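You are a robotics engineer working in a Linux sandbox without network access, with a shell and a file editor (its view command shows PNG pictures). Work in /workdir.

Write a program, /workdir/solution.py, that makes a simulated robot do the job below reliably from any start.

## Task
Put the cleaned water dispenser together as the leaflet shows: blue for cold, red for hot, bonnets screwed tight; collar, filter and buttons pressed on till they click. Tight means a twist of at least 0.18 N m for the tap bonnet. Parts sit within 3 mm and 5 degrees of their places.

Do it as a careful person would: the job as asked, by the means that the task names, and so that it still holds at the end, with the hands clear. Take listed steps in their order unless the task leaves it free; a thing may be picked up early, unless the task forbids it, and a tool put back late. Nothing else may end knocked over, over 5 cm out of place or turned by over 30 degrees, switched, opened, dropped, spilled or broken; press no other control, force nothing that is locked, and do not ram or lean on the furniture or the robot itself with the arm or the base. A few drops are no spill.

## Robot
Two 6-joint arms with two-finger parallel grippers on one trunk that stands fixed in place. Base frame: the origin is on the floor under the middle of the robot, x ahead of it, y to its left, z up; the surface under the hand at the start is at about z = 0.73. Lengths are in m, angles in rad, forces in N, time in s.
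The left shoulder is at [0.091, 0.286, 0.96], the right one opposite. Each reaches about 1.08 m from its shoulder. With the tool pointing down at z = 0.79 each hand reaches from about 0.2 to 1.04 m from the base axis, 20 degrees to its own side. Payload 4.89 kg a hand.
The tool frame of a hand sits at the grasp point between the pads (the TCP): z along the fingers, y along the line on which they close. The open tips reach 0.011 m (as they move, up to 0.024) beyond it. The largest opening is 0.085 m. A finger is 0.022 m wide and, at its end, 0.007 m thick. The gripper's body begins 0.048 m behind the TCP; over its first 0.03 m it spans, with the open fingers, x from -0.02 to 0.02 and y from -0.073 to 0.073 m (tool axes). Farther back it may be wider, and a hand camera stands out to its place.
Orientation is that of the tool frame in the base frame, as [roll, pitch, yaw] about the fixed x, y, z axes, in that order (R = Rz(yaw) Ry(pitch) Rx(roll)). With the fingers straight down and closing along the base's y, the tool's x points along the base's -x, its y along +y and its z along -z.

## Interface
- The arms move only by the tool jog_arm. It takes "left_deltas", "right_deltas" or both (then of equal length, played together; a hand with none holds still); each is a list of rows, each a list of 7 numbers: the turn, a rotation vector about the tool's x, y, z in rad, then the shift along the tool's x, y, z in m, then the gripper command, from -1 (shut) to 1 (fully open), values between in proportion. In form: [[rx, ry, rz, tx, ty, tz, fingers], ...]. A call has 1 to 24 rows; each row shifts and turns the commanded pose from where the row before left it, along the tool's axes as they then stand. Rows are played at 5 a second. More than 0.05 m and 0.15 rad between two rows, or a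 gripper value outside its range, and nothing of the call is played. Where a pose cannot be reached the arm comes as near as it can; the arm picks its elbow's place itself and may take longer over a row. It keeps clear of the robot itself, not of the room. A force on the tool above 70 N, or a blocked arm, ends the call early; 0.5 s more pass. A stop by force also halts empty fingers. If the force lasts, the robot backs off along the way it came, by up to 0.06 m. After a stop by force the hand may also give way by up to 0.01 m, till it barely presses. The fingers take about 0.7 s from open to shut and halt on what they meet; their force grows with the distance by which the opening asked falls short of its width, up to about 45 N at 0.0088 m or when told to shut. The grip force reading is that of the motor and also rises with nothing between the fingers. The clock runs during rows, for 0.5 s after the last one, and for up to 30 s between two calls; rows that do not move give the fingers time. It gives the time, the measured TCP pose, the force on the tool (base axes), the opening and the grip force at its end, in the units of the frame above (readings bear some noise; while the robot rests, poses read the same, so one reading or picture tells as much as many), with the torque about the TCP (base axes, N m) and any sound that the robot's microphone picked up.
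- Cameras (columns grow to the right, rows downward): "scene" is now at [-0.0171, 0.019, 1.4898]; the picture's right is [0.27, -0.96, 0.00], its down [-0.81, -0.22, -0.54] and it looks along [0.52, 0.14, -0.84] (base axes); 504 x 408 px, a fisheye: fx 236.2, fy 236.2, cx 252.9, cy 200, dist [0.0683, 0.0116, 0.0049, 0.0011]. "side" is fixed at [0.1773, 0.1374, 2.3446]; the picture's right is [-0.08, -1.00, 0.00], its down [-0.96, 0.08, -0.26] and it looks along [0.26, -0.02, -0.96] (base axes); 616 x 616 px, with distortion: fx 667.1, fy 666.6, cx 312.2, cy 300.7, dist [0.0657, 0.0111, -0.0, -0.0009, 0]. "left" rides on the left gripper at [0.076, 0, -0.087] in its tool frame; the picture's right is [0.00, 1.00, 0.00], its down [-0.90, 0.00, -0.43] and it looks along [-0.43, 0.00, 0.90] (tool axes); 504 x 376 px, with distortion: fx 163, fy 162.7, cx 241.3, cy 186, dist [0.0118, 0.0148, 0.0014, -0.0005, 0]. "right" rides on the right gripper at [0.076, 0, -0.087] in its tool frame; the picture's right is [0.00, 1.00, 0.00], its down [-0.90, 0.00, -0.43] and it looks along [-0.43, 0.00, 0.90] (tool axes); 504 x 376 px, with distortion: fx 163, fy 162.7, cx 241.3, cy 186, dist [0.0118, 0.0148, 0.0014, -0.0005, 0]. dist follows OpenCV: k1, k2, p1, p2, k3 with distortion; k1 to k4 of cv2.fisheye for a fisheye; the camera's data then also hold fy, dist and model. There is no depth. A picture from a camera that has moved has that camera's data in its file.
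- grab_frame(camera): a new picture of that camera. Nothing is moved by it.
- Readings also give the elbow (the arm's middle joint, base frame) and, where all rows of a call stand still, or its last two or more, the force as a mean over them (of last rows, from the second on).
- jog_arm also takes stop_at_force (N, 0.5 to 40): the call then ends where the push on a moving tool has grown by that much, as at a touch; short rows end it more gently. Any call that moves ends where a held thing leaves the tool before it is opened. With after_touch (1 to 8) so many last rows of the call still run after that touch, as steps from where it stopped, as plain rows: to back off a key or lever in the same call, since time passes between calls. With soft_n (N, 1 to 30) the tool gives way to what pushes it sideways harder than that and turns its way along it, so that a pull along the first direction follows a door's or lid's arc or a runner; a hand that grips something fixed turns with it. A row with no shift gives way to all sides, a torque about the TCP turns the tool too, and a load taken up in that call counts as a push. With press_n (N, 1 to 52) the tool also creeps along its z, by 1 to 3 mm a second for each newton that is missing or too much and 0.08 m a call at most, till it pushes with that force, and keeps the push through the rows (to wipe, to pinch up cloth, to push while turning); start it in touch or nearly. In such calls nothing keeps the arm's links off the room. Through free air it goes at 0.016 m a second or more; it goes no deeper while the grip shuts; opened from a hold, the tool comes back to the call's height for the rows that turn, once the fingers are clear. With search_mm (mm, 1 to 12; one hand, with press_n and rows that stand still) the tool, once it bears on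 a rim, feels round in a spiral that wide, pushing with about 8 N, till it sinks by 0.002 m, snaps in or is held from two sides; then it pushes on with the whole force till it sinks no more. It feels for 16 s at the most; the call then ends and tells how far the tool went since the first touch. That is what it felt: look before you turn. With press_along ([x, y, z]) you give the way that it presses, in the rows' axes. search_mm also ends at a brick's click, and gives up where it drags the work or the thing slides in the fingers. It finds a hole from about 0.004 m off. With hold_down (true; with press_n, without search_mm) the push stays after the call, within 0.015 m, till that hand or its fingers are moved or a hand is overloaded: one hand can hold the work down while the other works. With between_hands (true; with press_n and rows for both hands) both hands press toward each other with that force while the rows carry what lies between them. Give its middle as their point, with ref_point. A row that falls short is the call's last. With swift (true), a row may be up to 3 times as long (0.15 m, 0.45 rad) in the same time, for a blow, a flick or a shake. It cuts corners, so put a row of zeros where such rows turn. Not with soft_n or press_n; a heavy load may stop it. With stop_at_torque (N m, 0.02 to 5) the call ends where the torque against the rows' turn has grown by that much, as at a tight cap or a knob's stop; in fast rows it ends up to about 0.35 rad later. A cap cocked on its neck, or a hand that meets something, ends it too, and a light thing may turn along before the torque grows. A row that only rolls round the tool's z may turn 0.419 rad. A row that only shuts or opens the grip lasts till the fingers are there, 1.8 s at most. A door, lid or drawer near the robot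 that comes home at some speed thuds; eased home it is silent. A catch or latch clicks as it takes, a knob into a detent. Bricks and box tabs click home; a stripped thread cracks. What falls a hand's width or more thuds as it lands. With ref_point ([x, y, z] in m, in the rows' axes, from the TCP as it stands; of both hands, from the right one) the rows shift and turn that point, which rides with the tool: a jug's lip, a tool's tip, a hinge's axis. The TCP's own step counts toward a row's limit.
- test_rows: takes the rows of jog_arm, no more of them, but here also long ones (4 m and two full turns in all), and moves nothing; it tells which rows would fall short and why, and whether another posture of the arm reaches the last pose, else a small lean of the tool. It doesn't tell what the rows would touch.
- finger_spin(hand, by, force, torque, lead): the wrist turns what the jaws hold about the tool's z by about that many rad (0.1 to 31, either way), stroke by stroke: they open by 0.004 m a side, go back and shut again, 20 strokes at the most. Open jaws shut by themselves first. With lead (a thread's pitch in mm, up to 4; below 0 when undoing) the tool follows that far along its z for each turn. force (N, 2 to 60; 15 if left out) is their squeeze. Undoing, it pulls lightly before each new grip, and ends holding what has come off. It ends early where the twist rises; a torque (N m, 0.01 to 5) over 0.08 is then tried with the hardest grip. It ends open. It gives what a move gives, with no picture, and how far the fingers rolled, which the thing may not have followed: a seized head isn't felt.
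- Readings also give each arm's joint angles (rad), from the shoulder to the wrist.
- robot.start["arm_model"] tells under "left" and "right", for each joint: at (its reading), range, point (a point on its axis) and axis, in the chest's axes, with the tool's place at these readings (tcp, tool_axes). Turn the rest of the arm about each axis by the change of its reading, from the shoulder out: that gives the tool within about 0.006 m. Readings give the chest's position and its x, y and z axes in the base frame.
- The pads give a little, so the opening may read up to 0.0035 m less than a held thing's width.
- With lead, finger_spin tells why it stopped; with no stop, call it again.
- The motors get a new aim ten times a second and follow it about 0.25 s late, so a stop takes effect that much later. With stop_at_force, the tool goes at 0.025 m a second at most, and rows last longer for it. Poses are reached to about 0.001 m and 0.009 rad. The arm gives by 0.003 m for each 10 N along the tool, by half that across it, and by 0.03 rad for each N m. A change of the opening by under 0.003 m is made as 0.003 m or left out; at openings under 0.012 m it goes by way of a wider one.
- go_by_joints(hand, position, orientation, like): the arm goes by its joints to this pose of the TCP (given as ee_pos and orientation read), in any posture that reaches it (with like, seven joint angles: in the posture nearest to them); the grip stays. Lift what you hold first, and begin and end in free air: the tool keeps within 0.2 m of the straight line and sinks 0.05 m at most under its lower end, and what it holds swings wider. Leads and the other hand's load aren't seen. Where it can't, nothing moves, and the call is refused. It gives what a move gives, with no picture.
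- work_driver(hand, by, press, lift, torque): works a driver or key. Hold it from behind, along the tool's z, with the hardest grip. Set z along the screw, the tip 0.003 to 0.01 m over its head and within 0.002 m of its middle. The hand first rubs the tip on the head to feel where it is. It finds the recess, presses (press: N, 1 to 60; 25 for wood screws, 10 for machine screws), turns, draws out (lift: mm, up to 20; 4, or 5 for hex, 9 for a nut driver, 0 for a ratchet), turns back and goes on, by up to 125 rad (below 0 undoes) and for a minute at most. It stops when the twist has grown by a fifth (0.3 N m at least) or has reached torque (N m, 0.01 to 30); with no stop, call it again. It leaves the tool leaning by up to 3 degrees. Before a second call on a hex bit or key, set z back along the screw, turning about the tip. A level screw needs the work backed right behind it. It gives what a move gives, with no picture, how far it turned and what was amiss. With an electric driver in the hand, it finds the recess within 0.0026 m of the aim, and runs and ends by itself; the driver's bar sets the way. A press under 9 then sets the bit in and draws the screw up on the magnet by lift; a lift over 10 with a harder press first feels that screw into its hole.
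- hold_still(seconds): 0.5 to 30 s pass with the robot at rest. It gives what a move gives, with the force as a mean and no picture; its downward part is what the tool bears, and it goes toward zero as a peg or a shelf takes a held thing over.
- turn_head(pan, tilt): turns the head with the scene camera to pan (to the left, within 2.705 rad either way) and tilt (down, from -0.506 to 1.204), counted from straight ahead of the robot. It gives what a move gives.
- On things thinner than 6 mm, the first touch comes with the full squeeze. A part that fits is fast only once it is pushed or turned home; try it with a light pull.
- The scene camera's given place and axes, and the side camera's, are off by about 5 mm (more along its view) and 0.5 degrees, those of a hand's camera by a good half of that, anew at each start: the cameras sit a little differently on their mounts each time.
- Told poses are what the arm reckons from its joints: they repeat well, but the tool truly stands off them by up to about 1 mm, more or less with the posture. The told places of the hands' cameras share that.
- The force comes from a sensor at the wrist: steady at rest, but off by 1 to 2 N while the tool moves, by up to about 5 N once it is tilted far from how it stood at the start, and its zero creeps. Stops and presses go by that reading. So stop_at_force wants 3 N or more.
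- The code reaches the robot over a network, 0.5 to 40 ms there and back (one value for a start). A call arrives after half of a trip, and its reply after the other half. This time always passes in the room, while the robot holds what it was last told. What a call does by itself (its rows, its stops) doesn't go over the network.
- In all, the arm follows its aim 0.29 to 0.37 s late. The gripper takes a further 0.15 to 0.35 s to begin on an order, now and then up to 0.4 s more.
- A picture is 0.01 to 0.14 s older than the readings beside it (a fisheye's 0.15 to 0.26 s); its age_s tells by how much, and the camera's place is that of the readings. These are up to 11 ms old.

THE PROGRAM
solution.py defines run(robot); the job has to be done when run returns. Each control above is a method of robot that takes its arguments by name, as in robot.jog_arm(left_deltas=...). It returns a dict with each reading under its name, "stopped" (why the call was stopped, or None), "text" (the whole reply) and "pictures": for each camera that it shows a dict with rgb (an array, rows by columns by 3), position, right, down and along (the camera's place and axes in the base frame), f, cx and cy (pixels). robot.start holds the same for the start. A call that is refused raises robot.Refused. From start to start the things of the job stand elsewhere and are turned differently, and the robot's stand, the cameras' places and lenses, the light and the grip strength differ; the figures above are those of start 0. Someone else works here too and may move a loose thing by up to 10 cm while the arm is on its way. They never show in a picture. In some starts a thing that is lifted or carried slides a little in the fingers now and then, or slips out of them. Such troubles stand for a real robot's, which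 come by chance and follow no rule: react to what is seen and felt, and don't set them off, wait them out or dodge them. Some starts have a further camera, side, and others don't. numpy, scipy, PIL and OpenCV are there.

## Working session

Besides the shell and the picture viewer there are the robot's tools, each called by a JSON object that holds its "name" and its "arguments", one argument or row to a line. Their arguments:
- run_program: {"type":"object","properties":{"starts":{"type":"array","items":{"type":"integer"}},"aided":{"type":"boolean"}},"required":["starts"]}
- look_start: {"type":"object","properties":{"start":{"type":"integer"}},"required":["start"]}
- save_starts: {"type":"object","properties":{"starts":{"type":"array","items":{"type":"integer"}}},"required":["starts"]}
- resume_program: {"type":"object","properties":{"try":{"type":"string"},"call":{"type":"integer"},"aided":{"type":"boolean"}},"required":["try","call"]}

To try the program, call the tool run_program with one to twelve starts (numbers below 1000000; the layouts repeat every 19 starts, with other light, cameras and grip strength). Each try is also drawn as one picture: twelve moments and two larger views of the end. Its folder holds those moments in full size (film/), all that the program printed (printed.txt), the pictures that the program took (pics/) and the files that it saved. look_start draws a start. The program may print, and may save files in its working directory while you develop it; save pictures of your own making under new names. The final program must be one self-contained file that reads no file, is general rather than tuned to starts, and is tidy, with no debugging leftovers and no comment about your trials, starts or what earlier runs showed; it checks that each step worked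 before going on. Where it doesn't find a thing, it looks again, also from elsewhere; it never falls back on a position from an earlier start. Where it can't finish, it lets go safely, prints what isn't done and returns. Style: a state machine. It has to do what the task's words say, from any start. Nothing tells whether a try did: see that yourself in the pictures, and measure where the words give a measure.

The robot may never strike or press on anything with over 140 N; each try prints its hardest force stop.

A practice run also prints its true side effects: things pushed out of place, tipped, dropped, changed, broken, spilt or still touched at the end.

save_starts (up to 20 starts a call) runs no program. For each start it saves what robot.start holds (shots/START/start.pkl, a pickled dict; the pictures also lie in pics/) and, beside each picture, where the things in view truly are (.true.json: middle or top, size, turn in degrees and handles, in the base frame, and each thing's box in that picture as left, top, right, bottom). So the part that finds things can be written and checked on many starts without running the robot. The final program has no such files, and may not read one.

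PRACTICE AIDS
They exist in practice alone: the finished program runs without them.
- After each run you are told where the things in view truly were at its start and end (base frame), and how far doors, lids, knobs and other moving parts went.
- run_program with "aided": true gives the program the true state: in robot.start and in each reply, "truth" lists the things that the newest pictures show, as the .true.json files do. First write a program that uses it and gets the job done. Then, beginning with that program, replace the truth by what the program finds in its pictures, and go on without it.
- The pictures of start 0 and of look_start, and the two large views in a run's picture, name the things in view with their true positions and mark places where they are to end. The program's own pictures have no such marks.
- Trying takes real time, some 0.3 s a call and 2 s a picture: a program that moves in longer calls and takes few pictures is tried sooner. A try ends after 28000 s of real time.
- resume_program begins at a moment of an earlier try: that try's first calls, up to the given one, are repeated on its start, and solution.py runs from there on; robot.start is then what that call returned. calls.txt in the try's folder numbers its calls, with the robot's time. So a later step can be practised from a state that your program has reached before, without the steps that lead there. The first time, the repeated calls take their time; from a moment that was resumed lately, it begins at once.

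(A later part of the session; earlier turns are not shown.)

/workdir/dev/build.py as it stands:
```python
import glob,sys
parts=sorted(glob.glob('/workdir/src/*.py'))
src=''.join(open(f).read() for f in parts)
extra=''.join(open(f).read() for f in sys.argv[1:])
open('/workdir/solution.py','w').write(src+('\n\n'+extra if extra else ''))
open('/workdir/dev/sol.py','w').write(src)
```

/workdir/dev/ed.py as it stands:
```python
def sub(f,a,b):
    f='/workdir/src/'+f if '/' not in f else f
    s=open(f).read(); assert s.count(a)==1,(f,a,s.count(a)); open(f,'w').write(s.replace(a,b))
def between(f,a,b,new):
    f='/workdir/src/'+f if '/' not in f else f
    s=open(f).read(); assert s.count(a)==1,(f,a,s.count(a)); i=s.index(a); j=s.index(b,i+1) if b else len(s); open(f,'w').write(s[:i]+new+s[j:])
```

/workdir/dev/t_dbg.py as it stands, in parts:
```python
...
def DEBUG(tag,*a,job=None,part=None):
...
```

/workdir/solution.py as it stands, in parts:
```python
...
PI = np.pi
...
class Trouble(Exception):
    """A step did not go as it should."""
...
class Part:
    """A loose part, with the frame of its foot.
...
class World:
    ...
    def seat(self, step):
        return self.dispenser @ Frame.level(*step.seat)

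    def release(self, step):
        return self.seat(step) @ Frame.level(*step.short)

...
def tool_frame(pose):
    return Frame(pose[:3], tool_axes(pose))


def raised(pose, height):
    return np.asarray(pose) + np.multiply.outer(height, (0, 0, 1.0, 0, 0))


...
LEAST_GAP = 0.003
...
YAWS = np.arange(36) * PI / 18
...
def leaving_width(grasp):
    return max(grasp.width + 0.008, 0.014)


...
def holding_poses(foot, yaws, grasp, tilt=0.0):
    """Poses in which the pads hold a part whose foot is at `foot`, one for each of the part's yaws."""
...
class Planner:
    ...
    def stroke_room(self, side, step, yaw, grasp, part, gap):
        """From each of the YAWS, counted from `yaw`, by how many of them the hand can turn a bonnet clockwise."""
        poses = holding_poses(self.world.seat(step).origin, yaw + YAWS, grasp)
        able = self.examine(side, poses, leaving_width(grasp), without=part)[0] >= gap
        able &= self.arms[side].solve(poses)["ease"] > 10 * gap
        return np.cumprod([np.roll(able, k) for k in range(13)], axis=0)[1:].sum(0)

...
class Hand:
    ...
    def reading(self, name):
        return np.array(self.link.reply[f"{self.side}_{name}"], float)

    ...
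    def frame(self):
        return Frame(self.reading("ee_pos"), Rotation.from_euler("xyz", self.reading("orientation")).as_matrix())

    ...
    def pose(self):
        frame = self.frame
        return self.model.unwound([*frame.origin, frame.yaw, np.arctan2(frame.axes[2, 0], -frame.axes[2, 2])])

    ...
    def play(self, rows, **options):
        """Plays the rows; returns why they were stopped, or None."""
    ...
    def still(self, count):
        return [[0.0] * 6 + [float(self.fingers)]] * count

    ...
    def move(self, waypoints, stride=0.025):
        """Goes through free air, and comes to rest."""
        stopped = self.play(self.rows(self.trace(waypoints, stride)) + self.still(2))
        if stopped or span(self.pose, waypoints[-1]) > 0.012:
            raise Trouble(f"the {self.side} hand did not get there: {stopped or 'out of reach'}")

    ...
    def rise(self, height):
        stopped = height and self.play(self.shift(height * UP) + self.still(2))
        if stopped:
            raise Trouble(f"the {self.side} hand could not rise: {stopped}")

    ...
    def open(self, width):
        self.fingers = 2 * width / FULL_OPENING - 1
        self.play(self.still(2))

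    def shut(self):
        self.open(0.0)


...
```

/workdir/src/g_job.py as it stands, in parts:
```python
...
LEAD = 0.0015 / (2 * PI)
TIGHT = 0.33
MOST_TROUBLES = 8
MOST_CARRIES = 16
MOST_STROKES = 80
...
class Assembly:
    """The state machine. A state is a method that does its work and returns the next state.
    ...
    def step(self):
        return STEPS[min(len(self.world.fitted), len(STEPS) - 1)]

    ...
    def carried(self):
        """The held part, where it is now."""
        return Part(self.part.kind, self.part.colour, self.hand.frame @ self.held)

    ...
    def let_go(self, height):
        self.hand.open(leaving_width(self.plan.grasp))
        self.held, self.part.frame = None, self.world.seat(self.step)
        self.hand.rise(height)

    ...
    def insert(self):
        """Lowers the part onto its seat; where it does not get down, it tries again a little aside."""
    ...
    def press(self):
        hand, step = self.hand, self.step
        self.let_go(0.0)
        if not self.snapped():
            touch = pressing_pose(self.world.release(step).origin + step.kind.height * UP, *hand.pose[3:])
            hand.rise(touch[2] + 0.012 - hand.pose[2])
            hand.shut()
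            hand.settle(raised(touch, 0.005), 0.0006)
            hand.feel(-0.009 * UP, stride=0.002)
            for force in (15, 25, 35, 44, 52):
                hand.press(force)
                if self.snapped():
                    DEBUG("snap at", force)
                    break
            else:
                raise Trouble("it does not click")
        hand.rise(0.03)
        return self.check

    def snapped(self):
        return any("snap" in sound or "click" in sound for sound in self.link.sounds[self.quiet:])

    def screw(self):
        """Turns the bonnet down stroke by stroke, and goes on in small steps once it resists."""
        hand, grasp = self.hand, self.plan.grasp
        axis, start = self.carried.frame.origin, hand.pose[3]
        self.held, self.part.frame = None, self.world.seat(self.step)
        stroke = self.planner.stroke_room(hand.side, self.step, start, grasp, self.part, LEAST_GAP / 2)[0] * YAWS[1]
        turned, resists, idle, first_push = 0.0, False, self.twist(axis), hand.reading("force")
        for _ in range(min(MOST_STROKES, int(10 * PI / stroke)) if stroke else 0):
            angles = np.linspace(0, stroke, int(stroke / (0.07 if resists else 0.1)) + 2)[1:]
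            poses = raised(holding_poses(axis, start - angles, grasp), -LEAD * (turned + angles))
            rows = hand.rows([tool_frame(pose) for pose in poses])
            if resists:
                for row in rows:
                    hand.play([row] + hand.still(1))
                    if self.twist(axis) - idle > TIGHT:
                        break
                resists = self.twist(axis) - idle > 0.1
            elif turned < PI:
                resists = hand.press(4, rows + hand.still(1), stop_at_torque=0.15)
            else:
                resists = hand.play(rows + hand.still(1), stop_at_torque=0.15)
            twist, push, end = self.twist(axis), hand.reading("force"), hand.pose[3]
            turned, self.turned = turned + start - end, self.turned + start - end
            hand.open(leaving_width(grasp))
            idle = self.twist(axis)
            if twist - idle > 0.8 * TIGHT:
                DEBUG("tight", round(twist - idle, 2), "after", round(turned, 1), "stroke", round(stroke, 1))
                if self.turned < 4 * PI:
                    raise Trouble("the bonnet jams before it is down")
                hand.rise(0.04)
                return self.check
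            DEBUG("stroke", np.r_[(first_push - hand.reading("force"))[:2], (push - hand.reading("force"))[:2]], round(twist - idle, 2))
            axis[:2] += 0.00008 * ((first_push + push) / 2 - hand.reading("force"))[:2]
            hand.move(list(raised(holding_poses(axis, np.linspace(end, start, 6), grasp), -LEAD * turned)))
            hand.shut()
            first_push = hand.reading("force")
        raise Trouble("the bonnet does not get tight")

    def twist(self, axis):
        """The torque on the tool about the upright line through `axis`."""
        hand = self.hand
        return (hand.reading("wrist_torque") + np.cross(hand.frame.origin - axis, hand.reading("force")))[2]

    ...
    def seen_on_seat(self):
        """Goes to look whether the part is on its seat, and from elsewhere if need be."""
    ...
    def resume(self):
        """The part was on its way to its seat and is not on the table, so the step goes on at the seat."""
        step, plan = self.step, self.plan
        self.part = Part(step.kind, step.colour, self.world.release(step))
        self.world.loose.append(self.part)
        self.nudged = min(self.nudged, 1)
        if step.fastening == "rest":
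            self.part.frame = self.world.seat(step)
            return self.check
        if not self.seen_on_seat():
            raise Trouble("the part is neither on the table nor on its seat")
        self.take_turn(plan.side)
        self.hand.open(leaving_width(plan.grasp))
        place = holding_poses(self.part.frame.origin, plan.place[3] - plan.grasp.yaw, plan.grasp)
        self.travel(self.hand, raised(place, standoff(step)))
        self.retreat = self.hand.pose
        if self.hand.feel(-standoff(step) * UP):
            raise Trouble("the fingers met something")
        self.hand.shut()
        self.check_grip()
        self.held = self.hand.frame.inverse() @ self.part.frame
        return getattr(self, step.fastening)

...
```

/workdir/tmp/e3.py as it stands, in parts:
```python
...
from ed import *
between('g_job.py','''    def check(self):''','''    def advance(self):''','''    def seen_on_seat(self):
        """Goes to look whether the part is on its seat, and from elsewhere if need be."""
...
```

{"name": "resume_program", "arguments": {
  "try": "031_start196",
  "call": 320,
  "aided": true
}}

```text
start 196: the program ran to its end; ended at 627 s after 2 calls; force stops 0; side effects: none; picture: runs/037_start196/film.png
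truly, at the start (base frame, m): tank baffle middle [0.611, 0.275, 0.756], turned -43.0 degrees; tap valve middle [0.669, -0.323, 0.759], turned -69.0 degrees; tap spring middle [0.717, 0.184, 0.742], turned -153.0 degrees; tap valve middle [0.419, 0.151, 0.759], turned -85.0 degrees; tap spring middle [0.645, 0.105, 0.742], turned 54.0 degrees; drip pan middle [0.494, 0.109, 0.742], turned -75.0 degrees; drip grille middle [0.56, -0.292, 0.741], turned -66.0 degrees; bottle collar middle [0.779, -0.466, 0.758], turned -87.0 degrees; air filter middle [0.403, -0.377, 0.743], turned -118.0 degrees; tap bonnet middle [0.748, -0.248, 0.74], turned -22.0 degrees; tap button middle [0.387, 0.013, 0.738], turned 53.0 degrees; tap bonnet middle [0.466, -0.238, 0.74], turned 142.0 degrees; tap button middle [0.365, -0.119, 0.738], turned 107.0 degrees; desk water dispenser middle [0.57, -0.1, 0.837], turned -90.0 degrees
truly, at the end (base frame, m): tap valve middle [0.469, -0.064, 0.891], turned -71.0 degrees; tap spring middle [0.469, -0.133, 0.888], turned -170.0 degrees; tap valve middle [0.469, -0.134, 0.891], turned -84.0 degrees; drip pan middle [0.494, 0.109, 0.742], turned -75.0 degrees; drip grille middle [0.56, -0.292, 0.741], turned -66.0 degrees; bottle collar middle [0.617, -0.099, 0.945], turned -85.0 degrees; air filter middle [0.544, -0.171, 0.948], turned -128.0 degrees; tap bonnet middle [0.47, -0.063, 0.897], turned 140.0 degrees; tap button middle [0.387, 0.013, 0.738], turned 53.0 degrees; tap bonnet middle [0.466, -0.238, 0.74], turned 142.0 degrees; tap button middle [0.365, -0.119, 0.738], turned 107.0 degrees; desk water dispenser middle [0.57, -0.099, 0.837], turned -90.0 degrees
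start [470.3  -65.6  912.3   -1.22  -0.01] F [0.1 0.8 0. ] w 44.0 None
back [471.2  -66.6  910.8    0.52   0.  ] F [ 0.   0.8 -0.1] w 44.0 None
again [470.6  -65.6  911.7    0.53   0.  ] F [-0.1  0.6 -0.3] w 44.0 None
orientation: [-3.14, -0.004, -2.611]
right_force: [-0.1, 0.6, -0.3]
right_mean force: [-0.03, 0.75, -0.14]
right_wrist_torque: [-0.08, -0.02, 0.0]
right_gripper_width: 0.044
right_gripper_force: 0.1
right_joint angles: [0.464, 0.241, 0.0, 1.922, 2.159, 1.574, -0.066]
right_elbow: [0.147, -0.3681, 1.373]
right joints allow a turn about the tool's z of: [2.967, -2.967]
chest position: [0.0, 0.0, 0.9599]
chest axes: [[1.0, 0.0, 0.0], [0.0, 1.0, 0.0], [0.0, 0.0, 1.0]]
head pan, tilt: [-0.208, 0.923]
```

```bash
cd /workdir; rm -rf runs/03[2-7]_* runs/031_*/pics runs/00* runs/01*; cat > tmp/e4.py <<'E'
import sys; sys.path.insert(0,'dev')
from ed import *
between('g_job.py','''    def screw(self):''','''    def twist(self, axis):''','''    def screw(self):
        """Turns the bonnet down stroke by stroke, and goes on in small steps once it resists.

        A finger that brushes the dispenser feels like twist too. So the bonnet counts as tight only if it is
        firm at the end of one stroke, and again at the very beginning of the next.
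        """
        hand, grasp = self.hand, self.plan.grasp
        axis, start = self.carried.frame.origin, hand.pose[3]
        self.held, self.part.frame = None, self.world.seat(self.step)
        stroke = self.planner.stroke_room(hand.side, self.step, start, grasp, self.part, LEAST_GAP / 2)[0] * YAWS[1]
        resists, firm, idle = False, False, self.twist(axis)
        for _ in range(min(MOST_STROKES, int(10 * PI / stroke)) if stroke else 0):
            angles = np.linspace(0, stroke, int(stroke / (0.07 if resists else 0.1)) + 2)[1:]
            poses = raised(holding_poses(axis, start - angles, grasp), -LEAD * angles)
            rows, first_push, stopped = hand.rows([tool_frame(pose) for pose in poses]), hand.reading("force"), None
            if resists:
                for row in rows:
                    hand.play([row] + hand.still(1))
                    if self.twist(axis) - idle > (FIRM if firm else TIGHT):
                        break
            elif self.turned < PI:
                stopped = hand.press(4, rows + hand.still(1), stop_at_torque=0.15)
            else:
                stopped = hand.play(rows + hand.still(1), stop_at_torque=0.15)
            twist, push, end = self.twist(axis) - idle, hand.reading("force"), hand.pose[3]
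            self.turned += start - end
            hand.open(leaving_width(grasp))
            DEBUG("stroke", np.r_[(first_push - hand.reading("force"))[:2], (push - hand.reading("force"))[:2]], "twist", round(twist, 2), "by", round(start - end, 2), "to", round(self.turned, 1), "dz", round((hand.pose - poses[0])[2] * 1e3, 1), "open", round(self.twist(axis) - idle, 2), "fine" if resists else "")
            if firm and twist > FIRM and start - end < 0.4:
                if self.turned < 4 * PI:
                    raise Trouble("the bonnet jams before it is down")
                hand.rise(0.04)
                return self.check
            resists, firm = stopped or twist > 0.1, twist > FIRM
            axis[:2] += 0.00008 * ((first_push + push) / 2 - hand.reading("force"))[:2]
            axis[2] = self.world.release(self.step).origin[2]
            hand.move(list(holding_poses(axis, np.linspace(end, start, 6), grasp)))
            idle = self.twist(axis)
            hand.shut()
        raise Trouble("the bonnet does not get tight")

''')
sub('g_job.py','''TIGHT = 0.33
''','''TIGHT, FIRM = 0.33, 0.25  # the twist that a bonnet is given, and the least that it must show
''')
sub('g_job.py','''        self.part = Part(step.kind, step.colour, self.world.release(step))
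''','''        self.part = Part(step.kind, step.colour, self.world.seat(step))
''')
sub('g_job.py','''            self.part.frame = self.world.seat(step)
            return self.check
        if not self.seen_on_seat():
            raise Trouble("the part is neither on the table nor on its seat")
''','''            return self.check
        if not self.seen_on_seat():
            raise Trouble("the part is neither on the table nor on its seat")
        self.part.frame = self.world.release(step)
''')
E
python tmp/e4.py; cat > dev/t_res.py <<'E'

# ---- practice only: interrupt screwing and pressing once, to exercise resume
_done=set()
_tw=Assembly.twist
def twist(self,axis):
    if self.step.label=='cold bonnet' and self.turned>7 and 'b' not in _done: _done.add('b'); raise Trouble('interrupted on purpose')
    return _tw(self,axis)
Assembly.twist=twist
_pr=Assembly.press
def press(self):
    if self.step.label in('hot button','collar') and self.step.label not in _done: _done.add(self.step.label); self.let_go(0.0); raise Trouble('interrupted on purpose')
    return _pr(self)
Assembly.press=press
E
python dev/build.py dev/t_dbg.py dev/t_res.py; python -c "import ast;ast.parse(open('solution.py').read())"; du -sh runs
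```

```text
518M	runs
```

{"name": "run_program", "arguments": {
  "starts": [196,179,118,193],
  "aided": true
}}

```text
start 196: the program ran to its end; ended at 1902 s after 931 calls; force stops 0; side effects: none; picture: runs/038_start196/film.png
truly, at the start (base frame, m): tank baffle middle [0.611, 0.275, 0.756], turned -43.0 degrees; tap valve middle [0.669, -0.323, 0.759], turned -69.0 degrees; tap spring middle [0.717, 0.184, 0.742], turned -153.0 degrees; tap valve middle [0.419, 0.151, 0.759], turned -85.0 degrees; tap spring middle [0.645, 0.105, 0.742], turned 54.0 degrees; drip pan middle [0.494, 0.109, 0.742], turned -75.0 degrees; drip grille middle [0.56, -0.292, 0.741], turned -66.0 degrees; bottle collar middle [0.779, -0.466, 0.758], turned -87.0 degrees; air filter middle [0.403, -0.377, 0.743], turned -118.0 degrees; tap bonnet middle [0.748, -0.248, 0.74], turned -22.0 degrees; tap button middle [0.387, 0.013, 0.738], turned 53.0 degrees; tap bonnet middle [0.466, -0.238, 0.74], turned 142.0 degrees; tap button middle [0.365, -0.119, 0.738], turned 107.0 degrees; desk water dispenser middle [0.57, -0.1, 0.837], turned -90.0 degrees
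truly, at the end (base frame, m): tank baffle middle [0.616, -0.1, 0.886], turned -40.0 degrees; tap valve middle [0.469, -0.067, 0.891], turned -73.0 degrees; tap spring middle [0.469, -0.136, 0.888], turned 180.0 degrees; tap valve middle [0.47, -0.137, 0.891], turned -87.0 degrees; tap spring middle [0.469, -0.067, 0.888], turned 58.0 degrees; drip pan middle [0.47, -0.101, 0.746], turned -90.0 degrees; drip grille middle [0.469, -0.099, 0.76], turned -90.0 degrees; bottle collar middle [0.617, -0.101, 0.945], turned -82.0 degrees; air filter middle [0.545, -0.173, 0.948], turned -116.0 degrees; tap bonnet middle [0.469, -0.067, 0.895], turned -8.0 degrees; tap button middle [0.469, -0.067, 0.919], turned 55.0 degrees; tap bonnet middle [0.47, -0.137, 0.895], turned 162.0 degrees; tap button middle [0.47, -0.137, 0.919], turned 88.0 degrees
collar: interrupted on purpose
cold bonnet: interrupted on purpose
hot button: interrupted on purpose
The dispenser is put together.

start 179: the program ran to its end; ended at 1992 s after 988 calls; force stops 0; side effects: none; picture: runs/038_start179/film.png
truly, at the start (base frame, m): tank baffle middle [0.635, 0.306, 0.756], turned -86.0 degrees; tap valve middle [0.586, -0.057, 0.759], turned 42.0 degrees; tap valve middle [0.545, 0.361, 0.759], turned 152.0 degrees; tap spring middle [0.497, 0.271, 0.742], turned 110.0 degrees; drip pan middle [0.442, 0.49, 0.742], turned -106.0 degrees; drip grille middle [0.418, -0.148, 0.741], turned -97.0 degrees; bottle collar middle [0.75, -0.183, 0.758], turned -91.0 degrees; air filter middle [0.561, -0.263, 0.743], turned 21.0 degrees; tap bonnet middle [0.593, -0.11, 0.74], turned 174.0 degrees; tap button middle [0.446, 0.281, 0.738], turned -171.0 degrees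; tap bonnet middle [0.496, -0.197, 0.74], turned -40.0 degrees; tap button middle [0.417, -0.299, 0.738], turned 22.0 degrees; desk water dispenser middle [0.57, 0.1, 0.837], turned -90.0 degrees; leaflet middle [0.853, 0.488, 0.863], turned -79.0 degrees
truly, at the end (base frame, m): tank baffle middle [0.615, 0.1, 0.886], turned -78.0 degrees; tap valve middle [0.468, 0.136, 0.891], turned 14.0 degrees; tap valve middle [0.467, 0.067, 0.891], turned 146.0 degrees; tap spring middle [0.467, 0.136, 0.888], turned 107.0 degrees; drip pan middle [0.468, 0.101, 0.746], turned 90.0 degrees; drip grille middle [0.469, 0.103, 0.76], turned 90.0 degrees; bottle collar middle [0.614, 0.1, 0.945], turned -91.0 degrees; air filter middle [0.542, 0.029, 0.948], turned 18.0 degrees; tap bonnet middle [0.468, 0.136, 0.895], turned -171.0 degrees; tap button middle [0.468, 0.136, 0.919], turned -175.0 degrees; tap bonnet middle [0.467, 0.066, 0.895], turned -27.0 degrees; tap button middle [0.467, 0.067, 0.919], turned 29.0 degrees
collar: it slipped out of the fingers
collar: interrupted on purpose
cold bonnet: interrupted on purpose
hot button: interrupted on purpose
The dispenser is put together.

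start 118: the program ran to its end; ended at 2078 s after 1109 calls; force stops 0; side effects: none; picture: runs/038_start118/film.png
truly, at the start (base frame, m): tank baffle middle [0.774, -0.162, 0.756], turned 42.0 degrees; tap valve middle [0.889, 0.439, 0.759], turned 113.0 degrees; tap spring middle [0.637, 0.004, 0.742], turned 97.0 degrees; tap valve middle [0.912, -0.16, 0.759], turned -158.0 degrees; tap spring middle [0.995, -0.044, 0.742], turned -156.0 degrees; drip pan middle [0.833, -0.332, 0.742], turned -175.0 degrees; drip grille middle [0.922, 0.292, 0.741], turned 88.0 degrees; bottle collar middle [0.663, 0.491, 0.758], turned -9.0 degrees; air filter middle [1.008, 0.142, 0.743], turned 34.0 degrees; tap bonnet middle [0.71, 0.241, 0.74], turned -129.0 degrees; tap button middle [0.948, -0.028, 0.738], turned -170.0 degrees; tap bonnet middle [0.745, 0.31, 0.74], turned -27.0 degrees; tap button middle [0.543, 0.285, 0.738], turned -26.0 degrees; leaflet middle [0.484, -0.243, 0.863], turned 85.0 degrees; pack of surface wipes middle [0.45, 0.58, 0.756], turned 98.0 degrees; desk water dispenser middle [0.83, 0.1, 0.837], turned 90.0 degrees
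truly, at the end (base frame, m): tank baffle middle [0.783, 0.101, 0.886], turned -105.0 degrees; tap valve middle [0.93, 0.065, 0.891], turned 30.0 degrees; tap spring middle [0.931, 0.065, 0.888], turned 20.0 degrees; tap valve middle [0.93, 0.135, 0.891], turned -172.0 degrees; tap spring middle [0.798, 0.189, 0.942], turned -34.0 degrees; drip pan middle [0.833, -0.332, 0.742], turned -175.0 degrees; drip grille middle [0.922, 0.292, 0.741], turned 88.0 degrees; bottle collar middle [0.783, 0.1, 0.945], turned -159.0 degrees; air filter middle [0.855, 0.172, 0.948], turned 137.0 degrees; tap bonnet middle [0.71, 0.241, 0.74], turned -129.0 degrees; tap button middle [0.948, -0.028, 0.738], turned -170.0 degrees; tap bonnet middle [0.745, 0.31, 0.74], turned -27.0 degrees; tap button middle [0.543, 0.285, 0.738], turned -26.0 degrees; leaflet middle [0.484, -0.243, 0.863], turned 85.0 degrees
baffle: the part is no longer where it was
collar: interrupted on purpose
hot spring: it slipped out of the fingers
hot spring: it is not seen on its seat
hot spring: it is not seen on its seat
hot spring: it is not seen on its seat
hot spring: it is not seen on its seat
hot spring: it is not seen on its seat
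hot spring: it is not seen on its seat
hot spring: it is not seen on its seat
hot spring: it is not seen on its seat
Not done: hot spring, cold bonnet, hot bonnet, cold button, hot button, drip pan, grille

start 193: the program ran to its end; ended at 2328 s after 1186 calls; force stops 0; side effects: none; picture: runs/038_start193/film.png
truly, at the start (base frame, m): tank baffle middle [0.709, -0.302, 0.756], turned 6.0 degrees; tap valve middle [0.704, -0.2, 0.759], turned -69.0 degrees; tap spring middle [0.888, -0.293, 0.742], turned 136.0 degrees; tap valve middle [0.647, -0.194, 0.759], turned 77.0 degrees; tap spring middle [0.946, -0.217, 0.742], turned -4.0 degrees; drip pan middle [0.841, -0.471, 0.742], turned 109.0 degrees; drip grille middle [0.887, 0.299, 0.741], turned -16.0 degrees; bottle collar middle [0.706, 0.318, 0.758], turned 168.0 degrees; air filter middle [0.643, 0.184, 0.743], turned -125.0 degrees; tap bonnet middle [0.905, 0.158, 0.74], turned -35.0 degrees; tap button middle [0.843, -0.237, 0.738], turned -111.0 degrees; tap bonnet middle [0.806, 0.116, 0.74], turned -97.0 degrees; tap button middle [0.86, 0.081, 0.738], turned 117.0 degrees; leaflet middle [0.472, -0.341, 0.863], turned 102.0 degrees; desk water dispenser middle [0.78, -0.05, 0.837], turned 90.0 degrees; pack of surface wipes middle [0.4, 0.43, 0.756], turned 98.0 degrees
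truly, at the end (base frame, m): tank baffle middle [0.734, -0.05, 0.886], turned 165.0 degrees; tap valve middle [0.881, -0.085, 0.891], turned 116.0 degrees; tap spring middle [0.88, -0.086, 0.888], turned 3.0 degrees; tap valve middle [0.88, -0.015, 0.891], turned -92.0 degrees; tap spring middle [0.88, -0.016, 0.888], turned -40.0 degrees; drip pan middle [0.88, -0.05, 0.746], turned 90.0 degrees; drip grille middle [0.881, -0.051, 0.76], turned 90.0 degrees; bottle collar middle [0.733, -0.05, 0.945], turned -7.0 degrees; air filter middle [0.805, 0.022, 0.948], turned 68.0 degrees; tap bonnet middle [0.88, -0.015, 0.895], turned 63.0 degrees; tap button middle [0.881, -0.085, 0.919], turned 55.0 degrees; tap bonnet middle [0.88, -0.085, 0.895], turned -25.0 degrees; tap button middle [0.88, -0.015, 0.919], turned -170.0 degrees; leaflet middle [0.472, -0.341, 0.863], turned 102.0 degrees
collar: interrupted on purpose
hot spring: it slipped out of the fingers
cold bonnet: interrupted on purpose
hot button: interrupted on purpose
The dispenser is put together.
```

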